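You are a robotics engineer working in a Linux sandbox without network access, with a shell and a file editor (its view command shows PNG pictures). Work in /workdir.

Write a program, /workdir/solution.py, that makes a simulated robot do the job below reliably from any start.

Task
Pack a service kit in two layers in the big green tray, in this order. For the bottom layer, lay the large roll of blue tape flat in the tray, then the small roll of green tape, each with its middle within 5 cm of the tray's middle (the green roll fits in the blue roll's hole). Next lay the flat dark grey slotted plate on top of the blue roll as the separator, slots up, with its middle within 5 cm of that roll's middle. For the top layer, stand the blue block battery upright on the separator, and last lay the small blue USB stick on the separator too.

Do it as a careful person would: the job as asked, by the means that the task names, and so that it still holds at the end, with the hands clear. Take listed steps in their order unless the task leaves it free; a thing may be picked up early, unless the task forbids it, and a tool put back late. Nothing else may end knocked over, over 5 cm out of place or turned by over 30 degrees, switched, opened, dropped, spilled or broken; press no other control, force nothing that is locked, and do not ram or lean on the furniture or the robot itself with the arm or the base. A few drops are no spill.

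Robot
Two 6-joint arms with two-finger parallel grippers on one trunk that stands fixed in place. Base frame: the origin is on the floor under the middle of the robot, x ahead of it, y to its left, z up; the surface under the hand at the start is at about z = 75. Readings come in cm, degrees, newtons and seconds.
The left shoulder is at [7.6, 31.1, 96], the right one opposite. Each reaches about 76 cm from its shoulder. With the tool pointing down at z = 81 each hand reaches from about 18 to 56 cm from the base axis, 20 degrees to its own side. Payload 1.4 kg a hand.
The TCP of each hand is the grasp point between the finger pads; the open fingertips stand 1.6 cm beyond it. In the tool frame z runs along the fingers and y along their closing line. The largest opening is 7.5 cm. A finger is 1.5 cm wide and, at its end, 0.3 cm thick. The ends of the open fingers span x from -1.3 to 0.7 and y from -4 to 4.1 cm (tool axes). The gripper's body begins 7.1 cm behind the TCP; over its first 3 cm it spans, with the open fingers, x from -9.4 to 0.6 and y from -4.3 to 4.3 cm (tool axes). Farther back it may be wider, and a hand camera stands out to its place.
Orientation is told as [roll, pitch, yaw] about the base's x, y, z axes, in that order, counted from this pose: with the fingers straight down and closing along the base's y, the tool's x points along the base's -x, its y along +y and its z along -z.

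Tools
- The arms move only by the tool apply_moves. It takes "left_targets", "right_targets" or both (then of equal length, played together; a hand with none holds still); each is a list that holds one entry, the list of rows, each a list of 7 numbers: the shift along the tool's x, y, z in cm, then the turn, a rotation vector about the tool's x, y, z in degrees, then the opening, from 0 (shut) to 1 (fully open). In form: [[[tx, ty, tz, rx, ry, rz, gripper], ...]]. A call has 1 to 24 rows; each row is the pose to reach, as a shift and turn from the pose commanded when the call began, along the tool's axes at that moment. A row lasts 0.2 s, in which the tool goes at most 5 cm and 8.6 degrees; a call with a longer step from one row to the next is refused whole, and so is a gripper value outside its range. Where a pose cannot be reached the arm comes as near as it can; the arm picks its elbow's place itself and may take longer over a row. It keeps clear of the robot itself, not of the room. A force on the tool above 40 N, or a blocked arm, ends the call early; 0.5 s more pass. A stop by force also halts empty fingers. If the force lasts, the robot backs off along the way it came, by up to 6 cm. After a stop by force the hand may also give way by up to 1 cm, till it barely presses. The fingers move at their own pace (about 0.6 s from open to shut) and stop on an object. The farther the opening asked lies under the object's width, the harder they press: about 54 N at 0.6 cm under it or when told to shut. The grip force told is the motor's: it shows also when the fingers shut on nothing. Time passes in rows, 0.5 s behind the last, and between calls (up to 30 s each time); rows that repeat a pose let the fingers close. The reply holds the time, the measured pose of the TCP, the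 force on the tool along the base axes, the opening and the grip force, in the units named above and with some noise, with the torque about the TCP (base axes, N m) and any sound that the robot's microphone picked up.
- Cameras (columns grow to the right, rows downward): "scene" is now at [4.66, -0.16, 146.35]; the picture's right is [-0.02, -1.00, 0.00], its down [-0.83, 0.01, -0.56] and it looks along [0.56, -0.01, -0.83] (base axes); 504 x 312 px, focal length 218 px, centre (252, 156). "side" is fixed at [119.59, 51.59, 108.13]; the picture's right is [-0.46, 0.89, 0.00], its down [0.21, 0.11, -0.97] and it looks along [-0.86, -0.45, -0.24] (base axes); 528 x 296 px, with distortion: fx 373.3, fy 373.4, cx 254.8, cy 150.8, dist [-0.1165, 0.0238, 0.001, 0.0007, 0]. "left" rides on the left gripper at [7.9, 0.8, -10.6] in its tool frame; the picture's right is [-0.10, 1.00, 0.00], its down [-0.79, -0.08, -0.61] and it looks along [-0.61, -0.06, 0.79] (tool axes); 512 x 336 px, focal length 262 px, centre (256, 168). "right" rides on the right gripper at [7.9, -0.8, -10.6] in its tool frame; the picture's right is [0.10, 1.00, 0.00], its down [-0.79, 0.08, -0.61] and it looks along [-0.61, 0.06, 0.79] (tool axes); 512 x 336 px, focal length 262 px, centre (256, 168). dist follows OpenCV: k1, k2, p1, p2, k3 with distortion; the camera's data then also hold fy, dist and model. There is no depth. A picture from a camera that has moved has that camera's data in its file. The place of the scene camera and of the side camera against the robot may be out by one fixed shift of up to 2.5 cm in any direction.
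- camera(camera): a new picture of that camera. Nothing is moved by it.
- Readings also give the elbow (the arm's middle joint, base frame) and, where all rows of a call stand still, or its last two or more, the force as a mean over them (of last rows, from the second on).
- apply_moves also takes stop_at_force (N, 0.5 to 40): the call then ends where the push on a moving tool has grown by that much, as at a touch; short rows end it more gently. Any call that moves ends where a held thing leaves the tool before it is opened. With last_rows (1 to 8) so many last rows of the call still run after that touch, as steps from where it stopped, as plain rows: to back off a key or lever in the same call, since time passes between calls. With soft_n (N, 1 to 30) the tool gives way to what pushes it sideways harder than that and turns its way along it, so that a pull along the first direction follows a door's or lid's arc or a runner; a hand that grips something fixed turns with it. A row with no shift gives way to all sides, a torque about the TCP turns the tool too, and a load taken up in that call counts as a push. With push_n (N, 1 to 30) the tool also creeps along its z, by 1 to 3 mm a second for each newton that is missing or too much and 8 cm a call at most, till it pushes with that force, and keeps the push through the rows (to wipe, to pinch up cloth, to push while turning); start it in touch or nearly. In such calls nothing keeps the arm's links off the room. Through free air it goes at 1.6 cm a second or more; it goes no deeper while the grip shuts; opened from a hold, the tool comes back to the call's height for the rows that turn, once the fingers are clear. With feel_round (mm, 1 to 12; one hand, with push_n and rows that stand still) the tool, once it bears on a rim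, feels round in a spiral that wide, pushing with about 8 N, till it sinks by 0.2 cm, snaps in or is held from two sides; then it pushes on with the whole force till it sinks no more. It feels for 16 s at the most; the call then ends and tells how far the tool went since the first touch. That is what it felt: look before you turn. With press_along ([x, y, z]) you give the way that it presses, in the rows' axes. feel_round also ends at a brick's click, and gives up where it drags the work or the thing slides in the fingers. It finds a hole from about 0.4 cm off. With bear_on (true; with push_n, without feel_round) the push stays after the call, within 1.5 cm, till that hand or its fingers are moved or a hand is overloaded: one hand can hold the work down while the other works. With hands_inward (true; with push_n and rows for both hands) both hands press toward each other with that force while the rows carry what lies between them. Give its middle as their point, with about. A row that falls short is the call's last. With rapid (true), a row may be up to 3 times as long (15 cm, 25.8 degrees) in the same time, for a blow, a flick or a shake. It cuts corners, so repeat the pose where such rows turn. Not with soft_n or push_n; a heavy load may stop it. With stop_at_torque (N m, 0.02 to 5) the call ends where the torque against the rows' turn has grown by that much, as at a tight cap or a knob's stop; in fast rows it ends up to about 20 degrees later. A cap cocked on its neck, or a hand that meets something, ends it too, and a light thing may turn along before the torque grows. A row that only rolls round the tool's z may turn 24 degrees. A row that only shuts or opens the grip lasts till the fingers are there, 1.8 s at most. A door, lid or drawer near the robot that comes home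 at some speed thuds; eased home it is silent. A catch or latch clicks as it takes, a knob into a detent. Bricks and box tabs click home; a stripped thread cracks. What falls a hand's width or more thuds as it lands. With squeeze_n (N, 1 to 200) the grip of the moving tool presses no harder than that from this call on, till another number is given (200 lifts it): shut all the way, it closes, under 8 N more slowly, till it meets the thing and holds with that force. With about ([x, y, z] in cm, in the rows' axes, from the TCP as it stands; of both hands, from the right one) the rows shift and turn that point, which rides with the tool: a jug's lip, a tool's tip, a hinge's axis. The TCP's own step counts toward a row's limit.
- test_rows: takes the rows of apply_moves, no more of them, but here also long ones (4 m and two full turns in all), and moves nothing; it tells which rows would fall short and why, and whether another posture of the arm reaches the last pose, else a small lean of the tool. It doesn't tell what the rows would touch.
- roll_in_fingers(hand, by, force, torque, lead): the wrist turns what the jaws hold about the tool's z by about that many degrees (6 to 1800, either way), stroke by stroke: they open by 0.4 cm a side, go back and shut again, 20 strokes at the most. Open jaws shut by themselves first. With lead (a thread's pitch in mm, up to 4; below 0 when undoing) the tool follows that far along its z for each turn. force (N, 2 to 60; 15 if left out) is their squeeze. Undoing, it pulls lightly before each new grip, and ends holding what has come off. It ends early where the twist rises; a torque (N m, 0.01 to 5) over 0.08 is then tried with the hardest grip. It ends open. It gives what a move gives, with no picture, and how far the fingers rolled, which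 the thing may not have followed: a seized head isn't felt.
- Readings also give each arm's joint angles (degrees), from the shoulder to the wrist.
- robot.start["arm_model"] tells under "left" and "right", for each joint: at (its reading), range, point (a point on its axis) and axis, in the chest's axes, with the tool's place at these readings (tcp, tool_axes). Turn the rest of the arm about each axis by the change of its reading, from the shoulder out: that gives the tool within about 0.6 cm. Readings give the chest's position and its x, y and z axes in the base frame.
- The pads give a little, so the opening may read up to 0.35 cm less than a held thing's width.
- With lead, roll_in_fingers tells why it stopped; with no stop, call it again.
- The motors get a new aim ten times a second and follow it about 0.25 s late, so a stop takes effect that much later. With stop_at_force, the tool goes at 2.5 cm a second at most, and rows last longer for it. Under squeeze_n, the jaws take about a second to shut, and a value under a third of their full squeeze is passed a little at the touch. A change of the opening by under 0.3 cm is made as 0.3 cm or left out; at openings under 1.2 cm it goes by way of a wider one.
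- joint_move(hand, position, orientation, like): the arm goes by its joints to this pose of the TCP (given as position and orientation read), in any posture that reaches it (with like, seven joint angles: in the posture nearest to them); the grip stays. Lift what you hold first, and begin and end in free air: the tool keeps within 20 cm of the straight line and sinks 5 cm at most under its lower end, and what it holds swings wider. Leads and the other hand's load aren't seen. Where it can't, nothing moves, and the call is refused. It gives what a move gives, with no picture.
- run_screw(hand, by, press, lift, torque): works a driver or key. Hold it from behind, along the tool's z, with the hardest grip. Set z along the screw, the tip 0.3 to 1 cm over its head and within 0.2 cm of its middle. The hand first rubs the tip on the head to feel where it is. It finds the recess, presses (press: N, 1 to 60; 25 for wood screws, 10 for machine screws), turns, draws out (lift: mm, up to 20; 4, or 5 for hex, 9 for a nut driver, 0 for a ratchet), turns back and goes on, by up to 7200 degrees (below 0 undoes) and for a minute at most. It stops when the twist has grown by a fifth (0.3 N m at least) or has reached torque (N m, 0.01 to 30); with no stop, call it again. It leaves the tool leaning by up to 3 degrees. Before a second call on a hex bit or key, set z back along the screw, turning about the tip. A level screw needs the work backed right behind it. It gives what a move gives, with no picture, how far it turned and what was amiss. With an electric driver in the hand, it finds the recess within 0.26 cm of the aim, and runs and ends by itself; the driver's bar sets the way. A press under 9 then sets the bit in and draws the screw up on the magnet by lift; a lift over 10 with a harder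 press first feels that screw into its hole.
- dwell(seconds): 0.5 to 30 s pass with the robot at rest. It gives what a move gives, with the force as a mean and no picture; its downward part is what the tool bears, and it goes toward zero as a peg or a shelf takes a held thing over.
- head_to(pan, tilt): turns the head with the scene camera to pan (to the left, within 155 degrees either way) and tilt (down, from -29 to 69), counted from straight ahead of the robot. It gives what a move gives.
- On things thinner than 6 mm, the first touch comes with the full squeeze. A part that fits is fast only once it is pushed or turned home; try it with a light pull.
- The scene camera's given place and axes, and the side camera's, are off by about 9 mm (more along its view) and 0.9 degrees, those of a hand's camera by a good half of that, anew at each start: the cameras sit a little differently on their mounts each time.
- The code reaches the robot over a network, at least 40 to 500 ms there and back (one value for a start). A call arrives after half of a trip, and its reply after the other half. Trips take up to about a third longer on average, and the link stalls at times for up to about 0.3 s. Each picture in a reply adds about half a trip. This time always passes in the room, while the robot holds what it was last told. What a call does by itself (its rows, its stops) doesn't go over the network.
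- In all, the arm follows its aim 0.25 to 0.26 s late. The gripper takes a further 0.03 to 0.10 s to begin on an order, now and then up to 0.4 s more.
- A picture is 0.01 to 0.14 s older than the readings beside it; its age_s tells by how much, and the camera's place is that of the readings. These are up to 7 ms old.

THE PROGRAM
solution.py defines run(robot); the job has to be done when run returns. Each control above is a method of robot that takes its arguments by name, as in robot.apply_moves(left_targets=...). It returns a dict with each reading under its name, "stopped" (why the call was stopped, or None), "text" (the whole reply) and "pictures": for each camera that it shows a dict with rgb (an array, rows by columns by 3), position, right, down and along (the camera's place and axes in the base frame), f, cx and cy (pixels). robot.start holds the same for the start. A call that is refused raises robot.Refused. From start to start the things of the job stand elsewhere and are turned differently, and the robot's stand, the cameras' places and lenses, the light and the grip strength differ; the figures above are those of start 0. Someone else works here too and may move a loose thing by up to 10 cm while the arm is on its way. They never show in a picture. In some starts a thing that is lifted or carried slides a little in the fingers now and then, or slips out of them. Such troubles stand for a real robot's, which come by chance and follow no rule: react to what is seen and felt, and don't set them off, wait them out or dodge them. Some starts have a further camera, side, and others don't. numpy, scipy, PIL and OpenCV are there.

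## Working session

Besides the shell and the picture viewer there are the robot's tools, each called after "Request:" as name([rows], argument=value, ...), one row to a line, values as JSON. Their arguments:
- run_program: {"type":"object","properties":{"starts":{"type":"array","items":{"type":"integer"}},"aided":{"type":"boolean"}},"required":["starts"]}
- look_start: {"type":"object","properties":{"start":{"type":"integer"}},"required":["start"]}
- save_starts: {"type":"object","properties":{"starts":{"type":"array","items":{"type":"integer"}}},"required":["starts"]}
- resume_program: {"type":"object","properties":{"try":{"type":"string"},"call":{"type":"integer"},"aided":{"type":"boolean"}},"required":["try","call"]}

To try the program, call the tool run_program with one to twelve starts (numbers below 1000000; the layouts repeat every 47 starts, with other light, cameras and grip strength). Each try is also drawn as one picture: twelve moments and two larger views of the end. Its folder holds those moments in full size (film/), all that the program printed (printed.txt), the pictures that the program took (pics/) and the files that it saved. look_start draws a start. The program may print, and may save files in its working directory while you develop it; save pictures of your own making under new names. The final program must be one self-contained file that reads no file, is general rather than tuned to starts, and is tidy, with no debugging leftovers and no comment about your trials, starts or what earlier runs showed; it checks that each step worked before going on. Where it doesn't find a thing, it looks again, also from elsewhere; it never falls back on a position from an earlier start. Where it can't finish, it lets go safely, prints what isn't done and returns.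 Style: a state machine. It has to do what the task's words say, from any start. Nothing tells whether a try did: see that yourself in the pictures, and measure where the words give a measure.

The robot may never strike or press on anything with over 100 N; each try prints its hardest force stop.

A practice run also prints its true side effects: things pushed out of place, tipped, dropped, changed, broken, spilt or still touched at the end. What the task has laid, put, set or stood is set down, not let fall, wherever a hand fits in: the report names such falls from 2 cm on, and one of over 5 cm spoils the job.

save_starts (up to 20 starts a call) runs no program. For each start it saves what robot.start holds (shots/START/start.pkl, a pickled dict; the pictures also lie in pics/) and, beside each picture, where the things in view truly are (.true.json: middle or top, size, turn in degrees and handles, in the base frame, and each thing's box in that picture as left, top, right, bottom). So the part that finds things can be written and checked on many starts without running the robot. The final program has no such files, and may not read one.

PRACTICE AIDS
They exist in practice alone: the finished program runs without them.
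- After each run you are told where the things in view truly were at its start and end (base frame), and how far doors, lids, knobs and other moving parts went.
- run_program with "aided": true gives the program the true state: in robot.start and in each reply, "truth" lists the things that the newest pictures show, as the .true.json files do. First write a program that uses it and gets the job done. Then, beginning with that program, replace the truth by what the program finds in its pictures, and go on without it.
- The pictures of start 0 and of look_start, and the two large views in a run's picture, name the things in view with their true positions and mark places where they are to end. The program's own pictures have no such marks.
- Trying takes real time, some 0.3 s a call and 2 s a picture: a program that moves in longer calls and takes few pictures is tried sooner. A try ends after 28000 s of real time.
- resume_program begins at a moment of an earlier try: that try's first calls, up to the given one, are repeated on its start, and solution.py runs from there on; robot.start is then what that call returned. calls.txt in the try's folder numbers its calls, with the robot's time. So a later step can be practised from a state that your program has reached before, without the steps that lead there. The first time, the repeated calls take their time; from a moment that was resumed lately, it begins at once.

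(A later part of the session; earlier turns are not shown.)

```bash
cd /workdir && cat src/e_arm.py
```

```text
# ------------------------------------------------------------------------------------ the robot

class Setback(Exception):
    """A step did not work out."""


class Arm:
    """One arm with its gripper and camera.

    Poses that go in and out are true ones. The readings differ from them by offsets of the
    joints, which the camera's pictures reveal bit by bit.
    """

    def __init__(self, robot, side):
        self.robot, self.side, self.base = robot, side, ARM_BASE[side]
        mirror = MIRROR[side]
        self.rest = shift(26, -42 * mirror, 100) @ hand_pose(-25 * mirror, 0)
        self.calibration = Calibration(spread=[0.3, 0.3, 0.5, 2.2, 1.2, 2.2, 0.15],
                                       drift=[0, 0, 0, 0.35, 0.45, 0.1, 0.3])
        self.zeroed = jacobian(side, shift(42, -30 * mirror, 85) @ DOWN)[3:]
        mount = shift(7.95, -0.79 * mirror, -10.63) @ turn(Z, 90 - 5.6 * mirror) @ turn(X, -37.75)
        self.note(robot.start)
        self.aim, self.opening = self.reading, FULL_OPENING
        view = View(robot.start["pictures"][side], mount, Calibration([0.4, 0.4, 0.4, 0.5, 0.5, 0.5]))
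        self.mount = fit(view, Fingers(self.width), np.eye(4), np.zeros(6)).camera
        self.gains = white_balance(robot.start["pictures"][side])
        self.camera_body = np.vstack([np.linspace([1, 0, -12], [7, 0, -11], 6),
                                      apply(self.mount, box_points([1.2, 1.2, 1.2], (3, 3, 3)) - Z)])

    def note(self, reply):
        self.reading = shift(*reply[f"{self.side}_position"])
        self.reading[:3, :3] = Rotation.from_euler("xyz", reply[f"{self.side}_orientation"], degrees=True).as_matrix()
        self.reading = self.reading @ DOWN
        self.width = reply[f"{self.side}_grip_width"]
        self.elbow = np.array(reply[f"{self.side}_elbow"])

    def offsets(self):
        """The joints' offsets, and the shift with which the readings are right ahead of the arm."""
        joints, sag = np.split(self.calibration.errors, [6])
        return joints, shift(*(sag * Z - self.zeroed @ joints))

    @property
    def tool(self):
        joints, moved = self.offsets()
        return moved @ tool_at(self.side, joints_for(self.side, self.reading)[0] + joints)

    def joints(self, tools):
        """Joint readings for true tool poses, and the reach that is left over."""
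        offsets, moved = self.offsets()
        joints, reach = joints_for(self.side, inverse(moved) @ tools)
        return joints - offsets, reach

    def slack(self, tools):
        """Roughly how far tool poses lie inside what the arm can reach."""
        joints, reach = self.joints(tools)
        to_limit = np.minimum(joints - JOINT_RANGE[:, 0], JOINT_RANGE[:, 1] - joints).min(-1)
        return np.minimum(reach, to_limit / 4)

    def check_reach(self, tool):
        if self.slack(tool) < -0.4:
            raise Setback(f"the {self.side} arm does not reach there")

    def outline(self, opening):
        """Points on fingers, gripper and camera in the tool frame, for one opening or a stack."""
        line = np.vstack([np.linspace(*pair, 4) for side in (FINGER_FRONT, FINGER_BACK) for pair in zip(side, side[1:])])
        fingers = [finger_points(line, opening, sign) for sign in (-1, 1)]
        rigid = np.vstack([GRIPPER_BODY, self.camera_body])
        return np.concatenate(fingers + [np.broadcast_to(rigid, np.shape(opening) + rigid.shape)], -2)

    def pause(self):
        """Wait till the arm has stopped swaying."""
        self.note(self.robot.dwell(seconds=0.8))

    def view(self):
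        self.pause()
        tool = self.tool
        effect = np.c_[jacobian(self.side, self.reading), np.eye(6)[:, 5]]
        effect[3:, :6] -= self.zeroed
        picture = self.robot.camera(camera=self.side)["pictures"][self.side]
        view = View(picture, tool @ self.mount, self.calibration, effect, tool[:3, 3])
        view.rgb *= self.gains
        for sign in (-1, 1):
            view.hide(apply(tool, finger_points(np.vstack([FINGER_FRONT, FINGER_BACK]), self.width, sign)))
        view.hide(apply(tool, box_points([5, 6, 0.5]) + [-4.4, 0, -7.1]))
        return view

    def follow(self, aims):
        """Send poses, given as the readings count them, as rows."""
        for first in range(0, len(aims), 24):
            part = aims[first:first + 24]
            steps = [difference(np.eye(4), inverse(self.aim) @ aim) for aim in part]
            rows = [[*step[3:].tolist(), *step[:3].tolist(), float(self.opening / FULL_OPENING)] for step in steps]
            reply = self.robot.apply_moves(**{f"{self.side}_targets": [rows]})
            self.note(reply)
            self.aim = self.reading if reply["stopped"] or "out of reach" in reply["text"] else part[-1]
            miss = difference(self.reading, part[-1])
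            if reply["stopped"] or length(miss[:3]) > 10 or length(miss[3:]) > 4.5:
                raise Setback(reply["stopped"] or f"the {self.side} arm does not follow its aim")

    def trace(self, aims, pace):
        """Go along a path of aims, starting and ending gently, by up to pace cm a row."""
        aims = np.concatenate([self.aim[None], aims])
        steps = np.array([difference(*pair) for pair in zip(aims, aims[1:])])
        rows = np.cumsum(np.r_[0, np.maximum(length(steps[:, 3:]), length(steps[:, :3]) / 2) / pace + 1e-6])
        progress = np.sin(np.linspace(0, np.pi / 2, 2 + int(rows[-1] * np.pi / 2))[1:]) ** 2
        marks = np.interp(progress * rows[-1], rows, np.arange(len(aims))) - 1e-9
        self.follow([nudge(steps[int(k)] * (k % 1), aims[int(k), :3, 3]) @ aims[int(k)] for k in marks] + [aims[-1]])

    def glide(self, tools, pace=2.0):
        """Go straight to a pose, or through a stack of poses."""
        self.trace(tool_at(self.side, self.joints(tools.reshape(-1, 4, 4))[0]), pace)

    def raised(self, tools, points, height):
        """Tool poses lifted till some points of theirs are at a height, and drawn in to stay in reach."""
        tools = shift(z=np.maximum(height - apply(tools, points)[..., 2].min(-1), 0)) @ tools
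        inward = unit((self.base - tools[..., :3, 3]) * [1, 1, 0])
        return shift(*(inward.T * 1.1 * np.maximum(1 - self.joints(tools)[1], 0))) @ tools

    def travel(self, goal, height, cargo=np.empty((0, 3))):
        """Rise, swing over by the joints with hand and cargo above a height, and go down to a pose."""
        self.check_reach(goal)
        points = np.vstack([self.outline(self.width), cargo])
        rise, drop = (self.raised(end, points, height - np.array([7, 5, 2.5, 0])) for end in (self.tool, goal))
        if rise[-1, 2, 3] > self.tool[2, 3] + 0.5:
            self.glide(rise[rise[:, 2, 3] > self.tool[2, 3] + 0.5])
        way = tool_at(self.side, np.linspace(*self.joints(np.array([rise[-1], drop[-1]]))[0], 16) + self.offsets()[0])
        self.glide(self.raised(self.offsets()[1] @ way[1:], points, height), pace=3.8)
        if drop[-1, 2, 3] > goal[2, 3]:
            self.glide(np.array([*drop[drop[:, 2, 3] > goal[2, 3] + 0.5][::-1], goal]))

    def settle(self, goal, tolerance=0.12):
        """Bring the tool to a pose nearby by aiming beyond it as far as the soft joints fall short."""
        self.check_reach(goal)
        for attempt in range(5):
            miss = difference(self.tool, goal)
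            if length(miss[3:] * [1, 1, 0.6]) < tolerance and length(miss[:3]) < 1.2:
                break
            aim = nudge(miss * (0.8 if attempt else 1), self.aim[:3, 3]) @ self.aim
            beyond = aim[:3, 3] - self.reading[:3, 3] - miss[3:]
            self.trace((shift(*(np.clip(beyond, -1.8, 1.8) - beyond)) @ aim)[None], pace=1.0)
        if length((goal - self.tool)[:3, 3] * [1, 1, 0.7]) > 0.9:
            raise Setback(f"the {self.side} hand is held up")

    def touch_down(self, goal, beyond=1.2):
        """Lower the tool along the vertical through a pose till it stalls; tells how far above it."""
        heights = [self.tool[2, 3]]
        while heights[-1] > goal[2, 3] - beyond:
            aside = np.clip(0.4 * (goal - self.tool)[:2, 3], -0.08, 0.08)
            self.follow([shift(*aside, -0.2) @ self.aim])
            heights.append(self.tool[2, 3])
            past_friction = len(heights) > 3 and heights[0] - heights[-1] > 0.15 or len(heights) > 8
            patience = 2 if heights[-1] < goal[2, 3] + 0.5 else 5
            if past_friction and heights[-patience - 1:][0] - heights[-1] < 0.12:
                break
        return heights[-1] - goal[2, 3]

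    def haul(self, way):
        """Lead the aim on bit by bit till the tool has gone some way against a drag."""
        start = self.reading
        for _ in range(20):
            self.follow([shift(*unit(way) * step) @ self.aim for step in (0.2, 0.4)])
            if apart(self.reading, start) > length(way) - 0.3:
                break

    def grip(self, opening):
        self.opening = min(opening, FULL_OPENING)
        self.follow([self.aim] * 4)


class Head:
    def __init__(self, robot, arms):
        self.robot, self.arms = robot, arms
        self.calibration = Calibration([0.7, 0.7, 0.7, 1.5, 1.5, 1.5])
        self.gains = white_balance(robot.start["pictures"]["scene"])
        self.pan, self.aligned = None, False

    def align(self, error):
        """Shift the camera by its last unknown error, and keep it there."""
        errors = self.calibration.errors + np.r_[0, 0, 0, error]
        self.calibration = Calibration(np.full(6, 0.01))
        self.calibration.errors, self.aligned = errors, True

    def view(self, pan=0):
        if pan != self.pan:
            self.robot.head_to(pan=pan, tilt=54)
            self.pan = pan
        picture = self.robot.camera(camera="scene")["pictures"]["scene"]
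        camera = np.eye(4)
        camera[:3] = np.transpose([picture[key] for key in ("right", "down", "along", "position")])
        view = View(picture, nudge(self.calibration.errors, camera[:3, 3]) @ camera, self.calibration)
        view.rgb *= self.gains
        for arm in self.arms:
            wrist = apply(arm.tool, [[-FINGER_OFFSET, 0, -8], [-FINGER_OFFSET, 0, -HAND_LINK - WRIST_LINK]])
            joints = np.vstack([wrist, arm.elbow, arm.base])
            for link in zip(joints, joints[1:]):
                view.hide(np.vstack([end + box_points([3, 3, 3]) for end in link]))
            for part in np.split(apply(arm.tool, arm.outline(arm.width)), [-len(arm.camera_body)]):
                view.hide(part)
        return view
```

```bash
cd /workdir && cat src/f_plan.py
```

```text
# ------------------------------------------------------------------------------------- planning

@dataclass
class Move:
    arm: Arm
    grip: Grips
    place: np.ndarray  # where the thing goes, in its base's frame if it has one
    base: Thing
    cost: float

    @property
    def goal(self):
        return self.base.pose @ self.place if self.base else self.place


@dataclass
class Stroke:
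    start: np.ndarray  # the tool's pose
    drag: np.ndarray  # the shift that it makes from there
    cost: float


def cheapest(*choices):
    return min(filter(None, choices), key=lambda choice: choice.cost, default=None)


def tool_costs(bench, arm, tools, openings, thing, *supports):
    """How awkward each tool pose is; infinite where it's out of reach or the hand would bump.

    The hand may touch the thing, and the fingertips also its supports.
    """
    slack = np.minimum(arm.slack(tools), arm.slack(shift(z=9) @ tools) + 1.2)
    costs, fine = np.full(len(tools), np.inf), slack > 0.5
    tools, outline = tools[fine], arm.outline(np.broadcast_to(openings, fine.shape)[fine])
    points, tips = apply(tools, outline), outline[..., 2] > -3
    room = np.minimum(bench.distance(points, thing), points[..., 2] - BENCH - 0.5)
    room[tips] = bench.distance(points[tips], thing, *supports)
    sure = (room - 0.05 * length(outline)).min(1)
    cramped = np.where(room.min(1) > 0.25, np.maximum(1.7 - sure, 0) ** 2 + 8 * np.maximum(0.4 - sure, 0), np.inf)
    wrist = abs(arm.joints(tools)[0][:, 4:] - [90, 0])
    strained = np.maximum(1.5 - slack[fine], 0) + (wrist / 150 + np.maximum(wrist - [30, 75], 0) ** 2 / 400).sum(1)
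    line_of_sight = apply(tools, np.linspace(arm.mount[:3, 3], FINGERTIP * Z, 14))
    blind = (bench.distance(line_of_sight, thing, *supports) < 0.2).any(1)
    costs[fine] = cramped + strained + 1.5 * blind + np.sqrt(bench.in_clutter(points).sum(1))
    return costs


def repeat_costs(thing, tools):
    """Costs that keep tool poses from being tried on a thing over and over."""
    return sum(1.5 * (abs(tools - tried) < [0.25, 0.25, 0.25, 2.5]).all((1, 2)) for tried in thing.tried)


def best_pairing(bench, arm, thing, grips, places, place_costs, base):
    """The handiest of all moves that some grips and places make, or None."""
    grips = grips[(tilt(places[:1, None] @ grips.hold) > 112).any(0)][:250]
    grip, place = grid(np.arange(len(grips.cost)), np.arange(len(places))).astype(int)
    tools = places[place] @ grips.hold[grip]
    costs = grips.cost[grip] + np.broadcast_to(place_costs, len(places))[place]
    chosen = np.argsort(costs + 3 * np.maximum(1.5 - arm.slack(tools), 0))[:3000]
    grip, place = grip[chosen], place[chosen]
    openings = np.minimum(grips[grip].width + thing.shape.release, FULL_OPENING)
    costs = costs[chosen] + tool_costs(bench, arm, tools[chosen], openings, thing, base, bench.green)
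    if not np.isfinite(costs).any():
        return None
    best = costs.argmin()
    frame = base.pose if base else np.eye(4)
    return Move(arm, grips[grip[best]], inverse(frame) @ places[place[best]], base, costs[best])


def plan_move(bench, arm, thing):
    """The handiest move into the kit, or to a spare place if that saves much trouble, or None."""
    grips = thing.shape.grips(thing.pose)
    tools = thing.pose @ grips.approach
    grips.cost += tool_costs(bench, arm, tools, grips.opening, thing, *bench.under(thing)) + repeat_costs(thing, tools)
    grips = grips[np.argsort(grips.cost)[:np.isfinite(grips.cost).sum()]]
    grips = grips[np.sort(np.unique(grips.hold.round(2), axis=0, return_index=True)[1])]
    move = best_pairing(bench, arm, thing, grips, *bench.places(thing), thing.base)
    for attitude, detour in zip(thing.shape.stopovers, np.array([4, 8, 8]) + 6 * thing.set_down):
        if not move or move.cost > grips.cost[0] + detour:
            places, costs = bench.spare_places(arm, thing, attitude)
            move = cheapest(move, best_pairing(bench, arm, thing, grips, places, costs + detour, None))
    return move


def plan_tug(bench, arm, thing, way):
    """The handiest stroke in which the shut fingertips drag a thing one way, or None.

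    Its cost includes that of the move which is possible afterwards.
    """
    aside, lean, roll = grid(np.arange(-45, 46, 15), np.arange(0, 66, 5), np.arange(-90, 91, 30))
    hands = hand_pose(bearing(thing.pose[:3, 3] - arm.base) + aside, lean) @ turn(Z, roll) @ shift(z=-FINGERTIP)
    solid = apply(thing.pose, thing.shape.solid)
    ray = solid[length(solid - arm.base).argmin()] - np.outer(np.arange(0, 25, 0.2), way)
    x, y, _ = ray[(thing.distance(ray) > 0.9).argmax()]
    starts = shift(x, y, thing.corners()[:, 2].min() + 0.5) @ hands
    drags = shift(*np.outer(way, np.linspace(0, 5.5, 4)))
    costs = np.max([tool_costs(bench, arm, drag @ starts, 0.0, thing) for drag in drags], 0) / 2
    costs += repeat_costs(thing, starts) + lean / 100
    moved = replace(thing, pose=drags[-1] @ thing.pose)
    outline = apply(moved.pose, thing.shape.hull)
    if not np.isfinite(costs).any() or bench.distance(outline, thing).min() < 0.5:
        return None
    later = plan_move(bench, arm, moved)
    costs += later.cost if later else length(moved.pose[:3, 3] - arm.base) / 5
    costs += np.ptp(outline[:, 2]) + 2 * bench.in_clutter(outline + Z).any()
    return Stroke(starts[costs.argmin()], drags[-1], costs.min())


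def plan_room(bench, arm, thing):
    """The handiest stroke that slides the tray 3 cm away from a thing beside it, or None."""
    tray = bench.tray.pose
    away = 3 * unit((tray - thing.pose)[:3, 3] * [1, 1, 0])
    grips = TRAY.grips(tray)
    starts, drag = tray @ grips.approach, shift(*away)
    costs = grips.cost + tool_costs(bench, arm, starts, grips.opening, None)
    costs += abs(np.cross((starts - tray)[:, :3, 3], away)[:, 2]) / 12
    costs[arm.slack(drag @ starts) < 1] = np.inf
    return Stroke(starts[costs.argmin()], drag, costs.min()) if np.isfinite(costs).any() else None


def plan_look(bench, arm, thing, pose, swing=0.0):
    """A tool pose from which the hand's camera has a free view of a thing at some pose."""
    target = pose[:3, 3]
    aside, lean, higher = grid(np.arange(-90, 91, 15), np.arange(-10, 46, 5), (0, 3, 6))
    turns = hand_pose(bearing(target - arm.base) + aside, lean)
    rays = turns[:, :3, :3] @ unit(np.array([-0.42, 0, 1]))
    eyes = target + rays / rays[:, 2:] * (17 + 0.9 * thing.shape.half.max() + higher[:, None])
    tools = shift(*(eyes - turns[:, :3, :3] @ arm.mount[:3, 3]).T) @ turns
    points = apply(tools, arm.outline(FULL_OPENING))
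    too_low = np.maximum(bench.safe_height + 1.5 - points[..., 2].min(1), 2 - bench.distance(points).min(1))
    costs = (abs(aside - swing) / 45 + abs(lean - 10) / 15 + higher / 4 + 8 * bench.hidden(thing, pose, eyes)
             + 20 * np.maximum(too_low, 0) + 20 * np.maximum(0.8 - arm.slack(tools), 0))
    return arm.raised(tools[costs.argmin()], arm.outline(FULL_OPENING), bench.safe_height)
```

```bash
cd /workdir && cat src/g_job.py
```

```text
# -------------------------------------------------------------------------------- state machine

MOST_ATTEMPTS = 14  # for each thing
AWKWARD = 5  # the cost of a move from which on other ways are weighed
CRAMPED = 11  # and from which on the tray has to give way


class State(Enum):
    SURVEY = auto()
    INSPECT = auto()
    PLAN = auto()
    MAKE_ROOM = auto()
    TUG = auto()
    GRASP = auto()
    CARRY = auto()
    SET_DOWN = auto()
    VERIFY = auto()
    RECOVER = auto()
    FINISH = auto()
    DONE = auto()


class Job:
    """Each state is a method of the same name that returns the next state or raises a Setback."""

    def __init__(self, robot):
        self.robot = robot
        self.arms = [Arm(robot, side) for side in MIRROR]
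        self.head = Head(robot, self.arms)
        self.bench = Bench()
        self.arm, self.thing = self.arms[0], self.bench.kit[0]
        self.spots = []  # poses at which the thing is still to be looked for
        self.moves = []  # the move under way, and those to fall back on with the thing in hand
        self.stroke = None  # the tug under way
        self.held = None  # the thing's pose in the tool frame while it is gripped

    def run(self):
        state = State.SURVEY
        while state is not State.DONE:
            try:
                state = getattr(self, state.name.lower())()
            except (Setback, self.robot.Refused) as trouble:
                print(f"{self.thing.name}, {state.name.lower()}: {trouble}")
                state = State.DONE if state is State.FINISH else State.RECOVER
        for thing in self.bench.kit:
            if not thing.packed:
                print(f"Not done: the {thing.name} is not packed.")

    def survey(self):
        """With the arms aside, check the tray and what is in it, and find likely places of the next thing."""
        bench = self.bench
        self.thing.attempts += 1
        if self.thing.attempts > MOST_ATTEMPTS + 3 * self.thing.packed:
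            return State.FINISH
        self.park(*self.arms)
        view = self.find_tray()
        for thing in [bench.plate] if bench.plate.packed else [bench.blue, bench.green, bench.plate]:
            pose = bench.search(view, thing, *((thing.pose, 14, STRICT) if thing.packed else (*WORK_AREA, LENIENT)))
            if pose is not None and (not thing.packed or apart(pose, thing.pose) > 2.5):
                thing.pose, thing.packed = pose, False
        bench.note_clutter(view)
        for thing in bench.kit:
            thing.packed = thing.packed and bench.in_place(thing)
            if not thing.packed:
                self.thing, self.spots = thing, bench.spots(view, thing)
                return State.INSPECT
        return State.FINISH

    def inspect(self):
        """Measure the thing from close by at the next likely place."""
        if len(self.spots) == 0:
            self.thing.attempts += 3
            raise Setback("it is not to be found")
        bench, thing, spot, self.spots = self.bench, self.thing, self.spots[0], self.spots[1:]
        self.take_arm(self.arm_for(spot))
        view = self.look_at(spot)
        if not bench.locate(view, thing, spot, 15):
            searched = np.where(bench.in_sight(view, thing, self.spots), 12, 1.5 + thing.shape.half.max())
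            thing.pose, self.spots = None, self.spots[apart(self.spots, spot) > searched]
            return State.INSPECT
        if apart(thing.pose, spot) > 4 and not bench.locate(self.look_at(thing.pose), thing, thing.pose, 4):
            return State.INSPECT
        if not self.head.aligned:
            self.align_head()
        bench.overview.hide(thing.corners(0.5))
        thing.packed = bench.in_place(thing)
        return State.SURVEY if thing.packed else State.PLAN

    def plan(self):
        """Choose the arm and its move; a thing that is awkward to grip on the bench is freed first."""
        bench, thing = self.bench, self.thing
        choice = plan_move(bench, self.arm, thing)
        if not choice or choice.cost > AWKWARD:
            choice = cheapest(*(plan_move(bench, arm, thing) for arm in self.arms))
        on_bench = bench.floor(thing, thing.pose[None, :3, 3])[0] == BENCH
        if not choice or choice.cost > AWKWARD and on_bench and not thing.set_down:
            choice = cheapest(choice, *(plan_tug(bench, self.arm, thing, way) for way in circle(12)))
        by_tray = on_bench and bench.tray.distance(thing.corners()).min() < 6
        if (not choice or choice.cost > CRAMPED) and by_tray and not bench.tray.tried:
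            self.stroke = plan_room(bench, self.arm, thing)
            if self.stroke:
                return State.MAKE_ROOM
        if not choice:
            raise Setback("there is no way to get at it")
        if isinstance(choice, Stroke):
            self.stroke = choice
            return State.TUG
        self.moves = [choice, choice, replace(choice, place=thing.pose, base=None)]
        if choice.arm is not self.arm:
            self.take_arm(choice.arm)
            bench.locate(self.look_at(thing.pose), copy(thing), thing.pose, 4)
        return State.GRASP

    def make_room(self):
        """Take the tray by its wall and slide it a little. This is done once at most."""
        arm, stroke = self.arm, self.stroke
        arm.opening = TRAY.opening
        arm.travel(shift(z=3) @ stroke.start, self.bench.safe_height)
        arm.settle(stroke.start, tolerance=0.25)
        self.bench.tray.tried.append(stroke.start)
        arm.grip(0)
        try:
            arm.haul(stroke.drag[:3, 3])
        finally:
            arm.trace([arm.reading], pace=1.0)
            arm.grip(TRAY.opening)
        return State.SURVEY

    def tug(self):
        """Drag a thing that is hard to grip where it lies."""
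        arm, thing, stroke = self.arm, self.thing, self.stroke
        thing.tried.append(stroke.start)
        planned, arm.opening = thing.pose, 0.0
        self.hover(shift(z=3) @ stroke.start)
        start = shift(*(thing.pose - planned)[:3, 3]) @ stroke.start
        arm.settle(shift(z=1) @ start, tolerance=0.2)
        if arm.touch_down(start) > 1:
            raise Setback("the fingers do not get down to it")
        arm.trace([shift(z=-0.1) @ stroke.drag @ arm.aim], pace=0.6)
        thing.pose = stroke.drag @ thing.pose
        return State.SURVEY

    def grasp(self):
        arm, thing, grip = self.arm, self.thing, self.moves[0].grip
        thing.tried.append(thing.pose @ grip.approach)
        arm.opening = grip.opening
        self.hover(shift(z=grip.depth + 1.8) @ thing.pose @ grip.approach)
        goal = thing.pose @ grip.approach
        arm.settle(shift(z=grip.depth + 0.7) @ goal, tolerance=0.25)
        if thing.shape.thin:
            arm.settle(shift(z=0.5) @ goal, tolerance=0.2)
            arm.touch_down(goal, beyond=0.0 if self.bench.plate in self.bench.under(thing) else 1.2)
        else:
            arm.settle(goal, tolerance=0.2)
        arm.grip(0)
        if abs(arm.width - grip.width) > 0.9:
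            arm.grip(grip.opening)
            raise Setback("the fingers did not get hold of it")
        self.held = inverse(shift(z=arm.tool[2, 3] - goal[2, 3]) @ thing.pose @ grip.hold) @ thing.pose
        thing.pose, thing.handled = None, True
        for later in self.bench.kit[self.bench.kit.index(thing):]:
            later.set_down = False
        return State.CARRY

    def carry(self):
        above = shift(z=self.rim_height() + 2.8) @ self.moves[0].goal @ inverse(self.held)
        self.arm.travel(above, self.bench.safe_height, apply(self.held, self.thing.shape.hull))
        return State.SET_DOWN

    def set_down(self):
        for above, base_in_view in ((1.2, True), (0.6, False)):
            goal = self.sight_place(base_in_view)
            self.arm.settle(shift(z=self.rim_height() + above) @ goal)
        if abs(self.arm.touch_down(goal)) > 1.1:
            raise Setback("it does not come to rest at the height of its place")
        self.let_go()
        return State.VERIFY

    def verify(self):
        """Look whether the thing lies as it should, and whether the others of its layer still do."""
        bench, thing = self.bench, self.thing
        view = self.look_at(thing.pose)
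        layer = bench.kit[:2] if thing in bench.kit[:2] else bench.kit[2:]
        for other in layer:
            if other is thing or other.packed and self.moves[0].base:
                before = other.pose
                found = bench.locate(view, other, before, 8)
                other.packed = found and apart(other.pose, before) < 1.2 and bench.in_place(other)
        if self.moves[0].base and not thing.packed:
            raise Setback("it is not seen to lie as it should")
        return State.SURVEY

    def recover(self):
        """Go on with a thing that is still in hand; else note where it fell and begin anew."""
        if self.held is None:
            return State.SURVEY
        self.arm.pause()
        if self.arm.width < 0.6:
            self.thing.pose, self.held = self.bench.below(self.thing, self.arm.tool @ self.held), None
            return State.SURVEY
        self.moves = self.moves[1:]
        if self.moves:
            return State.CARRY
        try:
            self.arm.touch_down(self.bench.below(self.thing, self.arm.tool @ self.held) @ inverse(self.held))
        finally:
            self.let_go()
        return State.SURVEY

    def finish(self):
        self.park(*self.arms)
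        return State.DONE

    def arm_for(self, pose):
        """The arm at work if a place is in easy reach of it, else the nearer one."""
        return min(self.arms, key=lambda arm: (max(length(pose[:3, 3] - arm.base), 60), arm is not self.arm))

    def park(self, *arms):
        for arm in arms:
            if length((arm.tool - arm.rest)[:3, 3]) > 4:
                arm.travel(arm.rest, self.bench.safe_height)

    def take_arm(self, arm):
        self.arm = arm
        self.park(*(other for other in self.arms if other is not arm))

    def look_at(self, pose):
        """A view of the thing at some pose, from another side with each attempt."""
        arm, swing = self.arm, (0, 45, -45)[self.thing.attempts % 3]
        arm.travel(plan_look(self.bench, arm, self.thing, pose, swing), self.bench.safe_height)
        if arm.opening < FULL_OPENING:
            arm.grip(FULL_OPENING)
        return arm.view()

    def hover(self, tool):
        """Go to a pose just over the thing and measure it once more from there."""
        self.arm.travel(tool, self.bench.safe_height)
        if not self.bench.confirm(self.arm.view(), self.thing):
            raise Setback("it is no longer where it was")

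    def rim_height(self):
        """How far the held thing has to be let down inside another."""
        return 2 * BLUE_ROLL.half[2] if self.thing is self.bench.green and self.moves[0].base else 0.0

    def sight_place(self, base_in_view):
        """Measure how the thing sits in the hand and where its base is; gives the tool's goal."""
        bench, arm, shape, move = self.bench, self.arm, self.thing.shape, self.moves[0]
        view = arm.view()
        if arm.width < 0.6:
            raise Setback("it has slipped out")
        expected = arm.tool @ self.held
        trials = [(expected, GRIPPED, 0)] + [(shift(z=-drop) @ expected, SLID, 0.08) for drop in (0, 0.7, 1.4, 2.1)]
        found = best_fit(view, shape, trials, IN_HAND, calibrate=False)
        if found:
            self.held = inverse(arm.tool) @ found.pose
        view.hide(apply(arm.tool @ self.held, shape.hull), 4)
        if move.base and self.thing not in (bench.blue, bench.plate):
            before = move.base.pose
            bench.hide_walls(view, before)
            found = bench.locate(view, move.base, before, 12)
            if base_in_view and not found or apart(move.base.pose, before) > 2.5:
                raise Setback(f"the {move.base.name} is not where it was")
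        room_for_finger = 0.42 * np.sign(self.held[1, 3]) * (self.rim_height() > 0)
        return move.goal @ inverse(self.held) @ shift(y=room_for_finger)

    def let_go(self):
        arm, thing = self.arm, self.thing
        thing.pose, thing.set_down, self.held = arm.tool @ self.held, True, None
        arm.grip(arm.width + thing.shape.release)
        clear = arm.raised(arm.tool, arm.outline(arm.width), thing.corners()[:, 2].max() + 1.5)
        arm.trace([shift(*(clear - arm.tool)[:3, 3]) @ arm.aim], pace=1.0)

    def find_tray(self):
        """Gives a view from the head with the tray in it. What is packed goes along if it has moved."""
        bench, before = self.bench, self.bench.tray.pose
        for pan in (0, 20, -20):
            view = self.head.view(pan)
            if bench.locate(view, bench.tray, WORK_AREA[0] if before is None else before, 40, count=12):
                break
        else:
            raise Setback("the tray is not to be seen")
        for thing in bench.known():
            if thing.packed and apart(carried := bench.tray.pose @ inverse(before) @ thing.pose, thing.pose) > 1:
                thing.pose = carried
        return view

    def align_head(self):
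        """Correct the head camera's place by the thing that a hand's camera has just measured."""
        seen = copy(self.thing)
        if seen.shape.large and self.bench.locate(self.head.view(), seen, seen.pose, 6):
            error = (self.thing.pose - seen.pose)[:3, 3] * [1, 1, 0]
            self.head.align(error)
            self.bench.overview.camera = shift(*error) @ self.bench.overview.camera
            for thing in self.bench.known(self.thing):
                thing.pose = thing.pose if thing.packed else shift(*error) @ thing.pose


def run(robot):
    Job(robot).run()
```

```bash
cd /workdir && sed -n 310,345p src/c_shapes.py; sed -n 1,30p src/d_search.py; cat src/z_dev.py exp4.py; cat lg.sh; ls runs | tail -15
```

```text
        poses = self.likenesses(pose)[::2]
        end = box_points([0.9, 0.4, 0], (7, 3, 1)) + self.middle + Z * self.body
        facing = unit((inverse(poses) @ view.camera)[:, :3, 3] - end.mean(0))[:, 2]
        if facing.max() > 0.3:
            blue = view.colours(apply(poses, end))[facing.argmax()] @ BLUISH
            return poses[facing.argmax() if blue.std() > 0.22 * blue.mean() else facing.argmin()]
        glint = np.percentile(view.colours(apply(poses, end + 0.25 * Z)) @ RED, 85, axis=1)
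        return poses[(glint * [1.15, 1]).argmax()]


class Stick(Block):
    half, body, rounding = np.array([2.9, 0.88, 0.45]), np.array([2.2, 0.88, 0.45]), 0.35
    attitudes, stopovers = turn(X, np.array([0, 90])), turn(X, np.array([0, 43, -43]))
    thin = True

    def looks_right(self, view, pose):
        """Its blue leans to violet, not to cyan."""
        return np.median(sum(hues(view.colours(apply(pose[None], self.probes))))) > -0.06

    def right_way_round(self, view, pose):
        """The plug is at the end where the picture is paler. Either flat side counts as its top."""
        poses = self.likenesses(pose)[2:] if tilt(pose) > 120 else self.likenesses(pose)[:2]
        plug = box_points([0.5, 0.45, 0], (5, 5, 1)) + [2.25, 0, 0.22]
        colours = view.colours(apply(poses, plug))
        return poses[(2 * colours.min(2) - colours.max(2)).sum(1).argmax()]


SQUARE_TURNS = turn(Rotation.create_group("O").as_rotvec(degrees=True), 1.0)
TRAY, PLATE, BATTERY, STICK = Tray(), Plate(), Battery(), Stick()
BLUE_ROLL = Roll(5.6, 3.8, 2.5, BLUISH, blue_evidence)
GREEN_ROLL = Roll(3.1, 1.7, 1.9, YELLOWISH, lime_evidence)
SUNK_GREEN_ROLL = Roll(3.1, 1.7, 1.9, GREENISH, lime_evidence, sunk=True)


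# ---------------------------------------------------------------------------- things on the bench

# How far a guess may be off: the turn about x, y and z, and the shift along them.
RESTING, TUMBLED = np.array([0, 0, 20, 3, 3, 0]), np.array([15, 15, 20, 3, 3, 2])
GRIPPED, SLID = np.array([1.2, 1.2, 3, 0.4, 0.4, 0.2]), np.array([8, 8, 8, 0.7, 0.7, 0.5])
WORK_AREA = shift(50, 0, BENCH), 62
ROBOT_BEAM = np.array([3.0, 0.0, 86.0]), np.array([10.0, 40.0, 3.0])


def pick_pixels(image, pixels):
    """Values of an image at some pixels; beyond the picture those of its border."""
    column, row = np.moveaxis(np.clip(np.round(pixels), 0, np.array(image.shape[::-1]) - 1).astype(int), -1, 0)
    return image[row, column]


class ColourMatch:
    """Tells how much more of a shape's colour lies inside its outline than around it."""

    def __init__(self, view, shape):
        self.view, self.shape = view, shape
        evidence = np.where(view.clear, shape.evidence(view.rgb), 0.3)
        self.evidence = np.pad(evidence[1:-1, 1:-1], 1, constant_values=0.3)

    def scores(self, poses):
        view, shape = self.view, self.shape
        scores = np.zeros(len(poses))
        likely = pick_pixels(self.evidence, view.project(apply(poses, shape.probes[1::4]))).mean(1) > 0.32
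        poses, rays = poses[likely], circle(24)[:, :2]


# ---- DEV ONLY
import pickle as _pk, traceback as _tb, builtins as _b, time as _time
np.set_printoptions(precision=2, suppress=True, linewidth=220)
_L=[]; _REC=[]; _TR={}; _J=[None]; _N=[0]
_TN={'masking tape':'blue roll','insulating tape':'green roll','memory tray':'slotted plate','pass tray':'green tray','block battery':'battery','usb stick':'USB stick'}
def _log(*a): _L.append(f'[{_N[0]}] '+' '.join(f'{x:.2f}' if isinstance(x,float) else str(x) for x in a))
_P={}
def print(*a): _log('PRINT',*a); k=''.join(c for c in str(a[0]) if not c.isdigit()).replace('stopped: stopped in row','')[:90]; _P[k]=_P.get(k,0)+1
class _R:
    def __init__(s,r): s.r=r; s.start=r.start; s.Refused=r.Refused; s._t(r.start); _REC.append(('start',{},s._slim(r.start)))
    def _slim(s,r): return {k:v for k,v in r.items() if k not in('left','right','scene','side')}
    def _t(s,r):
        for t in r.get('truth') or []:
            if t['name'] in _TN: _TR[_TN[t['name']]]=t
    def __getattr__(s,n):
        def f(**k):
            _N[0]+=1
            try: r=getattr(s.r,n)(**k)
            except s.Refused as e: _REC.append((n,k,str(e))); raise
            s._t(r); _REC.append((n,k,s._slim(r)))
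            if r.get('stopped'): _log('STOP',r['stopped'],r['left_position'],r['right_position'],r['left_grip_width'],r['right_grip_width'])
            return r
        return f
def _cmp(name,P):
    t=_TR.get(name)
    if P is None: return 'None'
    return f"{P[:3,3]} yaw {bearing(P[:3,0]):.0f} tilt {tilt(P):.0f}"+(f" ERR {P[:3,3]-t['centre']} yaw {wrap(bearing(P[:3,0])-t['yaw']):.0f} truetilt {t.get('tilt')}" if t else '')
def _wrap(c,n,after):
    g=getattr(c,n) if isinstance(c,type) else c[n]
    def f(*a,**k):
        r=g(*a,**k); after(r,*a,**k); return r
    setattr(c,n,f) if isinstance(c,type) else c.__setitem__(n,f)
_F=[]; _DS=[]
def _keep(kind,v,name,g,radius):
    _DS.append(dict(radius=radius,n=_N[0],kind=kind,name=name,camera=v.camera.copy(),effect=v.effect,pivot=v.pivot,doubt=v.doubt.copy(),clear=np.packbits(v.clear),guesses=list(g),truth=dict(_TR),tool=_J[0].arm.tool,known={t.name:(t.pose,t.packed,t.handled) for t in [_J[0].bench.tray]+_J[0].bench.kit}))
def _before(c,n,before):
    g=getattr(c,n) if isinstance(c,type) else c[n]
    def f(*a,**k):
        before(*a,**k); return g(*a,**k)
    setattr(c,n,f) if isinstance(c,type) else c.__setitem__(n,f)
_before(Bench,'search',lambda b,v,t,g,r,*a,**k:_keep('rest',v,t.name,[g],r))
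_before(globals(),'best_fit',lambda v,sh,tr,*a,**k:k['calibrate'] or _keep('held',v,_J[0].thing.name,[tr[0][0]],0))
def _bf(r,v,sh,tr,*a,**k):
    _F[:]=[f'{r.support:.2f}/{r.seen:.1f}/{ColourMatch(v,sh).scores((v.camera@inverse(r.camera)@r.pose)[None])[0]:.2f}/{r.errors@inverse(v.doubt)@r.errors:.0f}' if r else 'none']
    if not k['calibrate']: _log('  heldfit',_F[0],*(['d',difference(tr[0][0],r.pose),_cmp(_J[0].thing.name,r.pose)] if r else []))
_wrap(globals(),'best_fit',_bf)
_wrap(Bench,'locate',lambda r,b,v,t,g,*a,**k:_log('  measure','head' if len(v.doubt)==6 else 'hand',t.name,r,_F[0],_cmp(t.name,t.pose) if r else g[:3,3]))
_wrap(Bench,'search',lambda r,b,v,t,g,*a,**k:len(v.doubt)==6 and t.name!='green tray' and _log('  measure head',t.name,r is not None,_F[0],_cmp(t.name,r)))
_wrap(Bench,'confirm',lambda r,b,v,t:_log('  confirm',t.name,r,_F[0],_cmp(t.name,t.pose)))
_pt=(lambda r,b,a,t:r and _log('  tug cost',float(r.cost),r.start[:3,3],r.drag[:3,3],'lean',float(180-tilt(r.start)),a.joints(r.start)[0]))
_wrap(Arm,'settle',lambda r,a,*x,**k:_log('  settle',(x[0]-a.tool)[:3,3]))
_wrap(Arm,'touch_down',lambda r,a,g,*x,**k:_log('  touch',difference(g,a.tool)))
_wrap(Arm,'grip',lambda r,a,*x,**k:_log('  grip',float(a.opening),a.width))
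def _pm(r,b,a,t,*x,**k):
    if r is None: return _log('  plan none')
    T=t.pose@r.grip.approach; _log('  plan',a.side,'cost',float(r.cost),'lean',float(180-tilt(T)),'w',float(r.grip.width),'open',float(r.grip.opening),'skew',float(length(difference(r.grip.approach,r.grip.hold)[:3])),'q',a.joints(T)[0],a.joints(r.goal@r.grip.hold)[0],'place',r.place[:3,3])
_wrap(Job,'plan',lambda r,j:_pm(j.moves[0],j.bench,j.arm,j.thing) if r is State.GRASP else _pt(j.stroke,j.bench,j.arm,j.thing))
def _state(n):
    g=getattr(Job,n)
    def f(s): _log(n.upper(),s.thing.name); return g(s)
    setattr(Job,n,f)
for _s in State:
    if _s is not State.DONE: _state(_s.name.lower())
def run(robot):
    t0=_time.process_time()
    try:
        _J[0]=Job(_R(robot)); _J[0].run()
        for a in _J[0].arms: _log('cal',a.calibration.errors)
        for t in _J[0].bench.known(): _log('final',t.name,_cmp(t.name,t.pose))
    except Exception: _log(_tb.format_exc()); _b.print('CRASH',_tb.format_exc()[-500:])
    finally:
        _b.print(' | '.join(f'{n}x {k}' for k,n in _P.items()))
        _log('cpu',_time.process_time()-t0)
        open('log.txt','w').write('\n'.join(_L)+'\n'); _pk.dump(_REC,open('rec.pkl','wb')); _pk.dump(_DS,open('ds.pkl','wb'))

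# ---- EXPERIMENT: let things go in mid-carry
_DROP={}
_WHICH=['blue roll','green roll','slotted plate']
_follow=Arm.follow
def _follow2(s,aims,**o):
    j=_J[0]
    if j is not None and j.held is not None and s is j.arm and j.thing.name in _WHICH:
        rng=np.random.default_rng(int(abs(j.bench.tray.pose[0,3])*1000)+len(j.thing.name))
        d=_DROP.setdefault(j.thing.name,[int(rng.choice([0,1,1,1,1,1,2])),rng.uniform(.25,1)])
        d[0]-=1
        if d[0]==-1:
            k=max(1,int(len(aims)*d[1]))
            _follow(s,aims[:k]); s.opening=min(s.width+.9,7.5); _follow(s,[s.aim]*3); s.opening=0; _follow(s,[s.aim]*3)
            _log('DROPPED at',s.tool[:3,3]); raise Setback('DROP')
    _follow(s,aims,**o)
Arm.follow=_follow2
#!/bin/bash
# lg.sh run start from-pattern [to-pattern]
sed -n "/$3/,/${4:-^NEVER}/p" runs/$1_start$2/log.txt | grep -v "measure head.*True\|grip 7.50" | sed 's/  */ /g' | cut -c1-210
017_start98
018_start117
018_start352
018_start399
018_start70
019_start101
019_start102
019_start103
019_start104
019_start105
019_start106
019_start107
019_start108
019_start109
019_start110
```

```bash
cd /workdir && for s in 101 102 103 104 105 106 109 110; do echo == $s; cat runs/019*_$s/printed.txt 2>/dev/null | head -30; done; ls runs/019*101
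```

```text
== 101
== 102
== 103
== 104
== 105
== 106
== 109
== 110
calls.txt
ds.pkl
film
film.png
log.txt
pics
printed.txt
rec.pkl
solution.py
```

```bash
cd /workdir && for s in 101 102 103 104 105 106 107 108 109 110; do echo == $s; cat runs/019_start$s/printed.txt | cut -c1-700; done; ./lg.sh 019 102 'DROPPED' | sed -n 1,90p
```

```text
== 101
1x blue roll, carry: DROP | 1x green roll, carry: DROP | 1x slotted plate, carry: DROP | 5x slotted plate, tug: the right arm does not follow its aim | 1x slotted plate, verify: it is not seen to lie as it should
== 102
1x blue roll, carry: DROP | 1x green roll, carry: DROP | 14x green roll, plan: there is no way to get at it | 1x Not done: the green roll is not packed. | 1x Not done: the slotted plate is not packed. | 1x Not done: the battery is not packed. | 1x Not done: the USB stick is not packed.
== 103
1x blue roll, carry: DROP | 1x green roll, carry: DROP | 1x green roll, set_down: the blue roll is not where it was | 1x green roll, carry: the left arm does not reach there | 1x slotted plate, carry: DROP
== 104
1x blue roll, grasp: it is no longer where it was | 1x blue roll, carry: DROP | 1x green roll, carry: DROP | 1x slotted plate, carry: DROP
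== 105
1x blue roll, carry: DROP | 1x green roll, carry: DROP | 2x green roll, plan: there is no way to get at it | 1x slotted plate, carry: DROP
== 106
1x blue roll, grasp: it is no longer where it was | 1x blue roll, carry: DROP | 1x green roll, carry: DROP | 14x green roll, plan: there is no way to get at it | 1x Not done: the green roll is not packed. | 1x Not done: the slotted plate is not packed. | 1x Not done: the battery is not packed. | 1x Not done: the USB stick is not packed.
== 107
1x blue roll, carry: DROP | 1x green roll, grasp: it is no longer where it was | 1x green roll, carry: DROP | 1x green roll, set_down: it does not come to rest at the height of its place | 1x slotted plate, carry: DROP
== 108
1x blue roll, carry: DROP | 1x green roll, carry: DROP | 1x slotted plate, carry: DROP
== 109
1x blue roll, carry: DROP | 1x green roll, carry: DROP | 1x slotted plate, carry: DROP | 1x battery, verify: it is not seen to lie as it should
== 110
1x blue roll, carry: DROP | 1x green roll, carry: DROP | 14x green roll, plan: there is no way to get at it | 1x Not done: the green roll is not packed. | 1x Not done: the slotted plate is not packed. | 1x Not done: the battery is not packed. | 1x Not done: the USB stick is not packed.
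[19] DROPPED at [57.26 38.01 84.55]
[19] PRINT blue roll, carry: DROP
[19] RECOVER blue roll
[20] SURVEY blue roll
[23] INSPECT blue roll
[27] measure hand blue roll True 1.00/1.0/0.99/0 [58.45 33.44 76.25] yaw -0 tilt 0 ERR [-0.05 0.04 0.05] yaw 179 truetilt 0
[27] PLAN blue roll
[27] plan left cost 0.21 lean 15.00 w 1.80 open 4.40 skew 0.00 q [ 1.24 62.14 56.58 45.45 89.95 1.64] [ 31. 66.35 47.34 50.91 85.98 -13.32] place [-2.02 -1.47 -1.85]
[27] GRASP blue roll
[31] confirm blue roll True 1.00/0.8/0.81/0 [58.51 33.28 76.25] yaw 0 tilt 0 ERR [ 0.01 -0.12 0.05] yaw 179 truetilt 0
[32] settle [-0.07 -0.12 0.11]
[34] settle [-0.1 0.06 0.06]
[35] grip 0.00 1.86
[35] CARRY blue roll
[38] SET_DOWN blue roll
[40] heldfit 1.00/0.7/0.80/0 d [-0.04 -0.21 -0. -0.05 -0.07 -0.02] [55.31 5.59 79.86] yaw -45 tilt 0 ERR [-0.09 -0.31 0.06] yaw -179 truetilt 1
[41] settle [ 0.03 -0.08 0.09]
[43] heldfit 1.00/0.7/0.81/0 d [ 0.08 0.03 -0.01 -0.01 0. 0. ] [55.31 5.67 77.75] yaw -45 tilt 0 ERR [-0.09 -0.23 0.05] yaw -179 truetilt 1
[48] settle [-0.16 0.14 -0.24]
[51] touch [ 0.05 0.07 -0.1 -0.02 0. 0.25]
[52] grip 3.46 3.46
[53] VERIFY blue roll
[58] measure hand blue roll True 1.00/1.0/0.98/0 [55.48 5.81 76.65] yaw -45 tilt 0 ERR [0.08 0.01 0.05] yaw -179 truetilt 0
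[58] SURVEY blue roll
[60] INSPECT green roll
[63] measure hand green roll True 1.00/1.0/0.99/0 [36.48 29.69 75.95] yaw 0 tilt 0 ERR [ 0.08 -0.01 0.05] yaw -51 truetilt 0
[63] PLAN green roll
[63] plan left cost 0.31 lean 20.00 w 1.40 open 3.00 skew 0.00 q [ 4.97 17.33 137.38 4.47 90.88 5.01] [28.43 62.97 54.5 41.66 88.54 -1.43] place [ 0. -0. -0.3]
[63] GRASP green roll
[67] confirm green roll True 1.00/1.0/0.98/0 [36.48 29.62 75.95] yaw 0 tilt 0 ERR [ 0.08 -0.08 0.05] yaw -51 truetilt 0
[68] settle [ 0.02 -0.06 -0.01]
[69] settle [0.06 0.05 0.12]
[70] grip 0.00 1.44
[70] CARRY green roll
[74] DROPPED at [54.05 4.24 87.02]
[74] PRINT green roll, carry: DROP
[74] RECOVER green roll
[75] SURVEY green roll
[77] INSPECT green roll
[81] measure hand green roll True 1.00/1.0/0.99/0 [55.39 6.05 76.89] yaw 0 tilt 1 ERR [-0.21 -0.05 0.59] yaw -25 truetilt 0
[81] PLAN green roll
[81] PRINT green roll, plan: there is no way to get at it
[81] RECOVER green roll
[81] SURVEY green roll
[83] INSPECT green roll
[86] measure hand green roll True 1.00/1.0/0.99/0 [55.45 6.12 76.35] yaw 0 tilt 0 ERR [-0.15 0.02 0.05] yaw -25 truetilt 0
[86] PLAN green roll
[86] PRINT green roll, plan: there is no way to get at it
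[86] RECOVER green roll
[86] SURVEY green roll
[88] INSPECT green roll
[91] measure hand green roll True 1.00/1.0/0.98/0 [55.42 6.07 76.35] yaw 0 tilt 0 ERR [-0.18 -0.03 0.05] yaw -25 truetilt 0
[91] PLAN green roll
[91] PRINT green roll, plan: there is no way to get at it
[91] RECOVER green roll
[91] SURVEY green roll
[93] INSPECT green roll
[96] measure hand green roll True 1.00/1.0/0.99/0 [55.4 6.03 76.35] yaw -0 tilt 0 ERR [-0.2 -0.07 0.05] yaw -25 truetilt 0
[96] PLAN green roll
[96] PRINT green roll, plan: there is no way to get at it
[96] RECOVER green roll
[96] SURVEY green roll
[98] INSPECT green roll
[101] measure hand green roll True 1.00/1.0/0.98/0 [55.37 6.06 76.35] yaw 0 tilt 0 ERR [-0.23 -0.04 0.05] yaw -25 truetilt 0
[101] PLAN green roll
[101] PRINT green roll, plan: there is no way to get at it
[101] RECOVER green roll
[101] SURVEY green roll
[103] INSPECT green roll
[106] measure hand green roll True 1.00/1.0/0.99/0 [55.36 6.05 76.35] yaw -0 tilt 0 ERR [-0.24 -0.05 0.05] yaw -25 truetilt 0
[106] PLAN green roll
[106] PRINT green roll, plan: there is no way to get at it
[106] RECOVER green roll
[106] SURVEY green roll
[108] INSPECT green roll
[111] measure hand green roll True 1.00/1.0/1.00/0 [55.36 6.01 76.35] yaw -0 tilt 0 ERR [-0.24 -0.09 0.05] yaw -25 truetilt 0
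[111] PLAN green roll
[111] PRINT green roll, plan: there is no way to get at it
[111] RECOVER green roll
[111] SURVEY green roll
[113] INSPECT green roll
[116] measure hand green roll True 1.00/1.0/0.98/0 [55.4 6.05 76.35] yaw 0 tilt 0 ERR [-0.2 -0.05 0.05] yaw -25 truetilt 0
[116] PLAN green roll
[116] PRINT green roll, plan: there is no way to get at it
[116] RECOVER green roll
[116] SURVEY green roll
[118] INSPECT green roll
[121] measure hand green roll True 1.00/1.0/1.00/0 [55.38 6.02 76.35] yaw -0 tilt 0 ERR [-0.22 -0.08 0.05] yaw -25 truetilt 0
[121] PLAN green roll
[121] PRINT green roll, plan: there is no way to get at it
```

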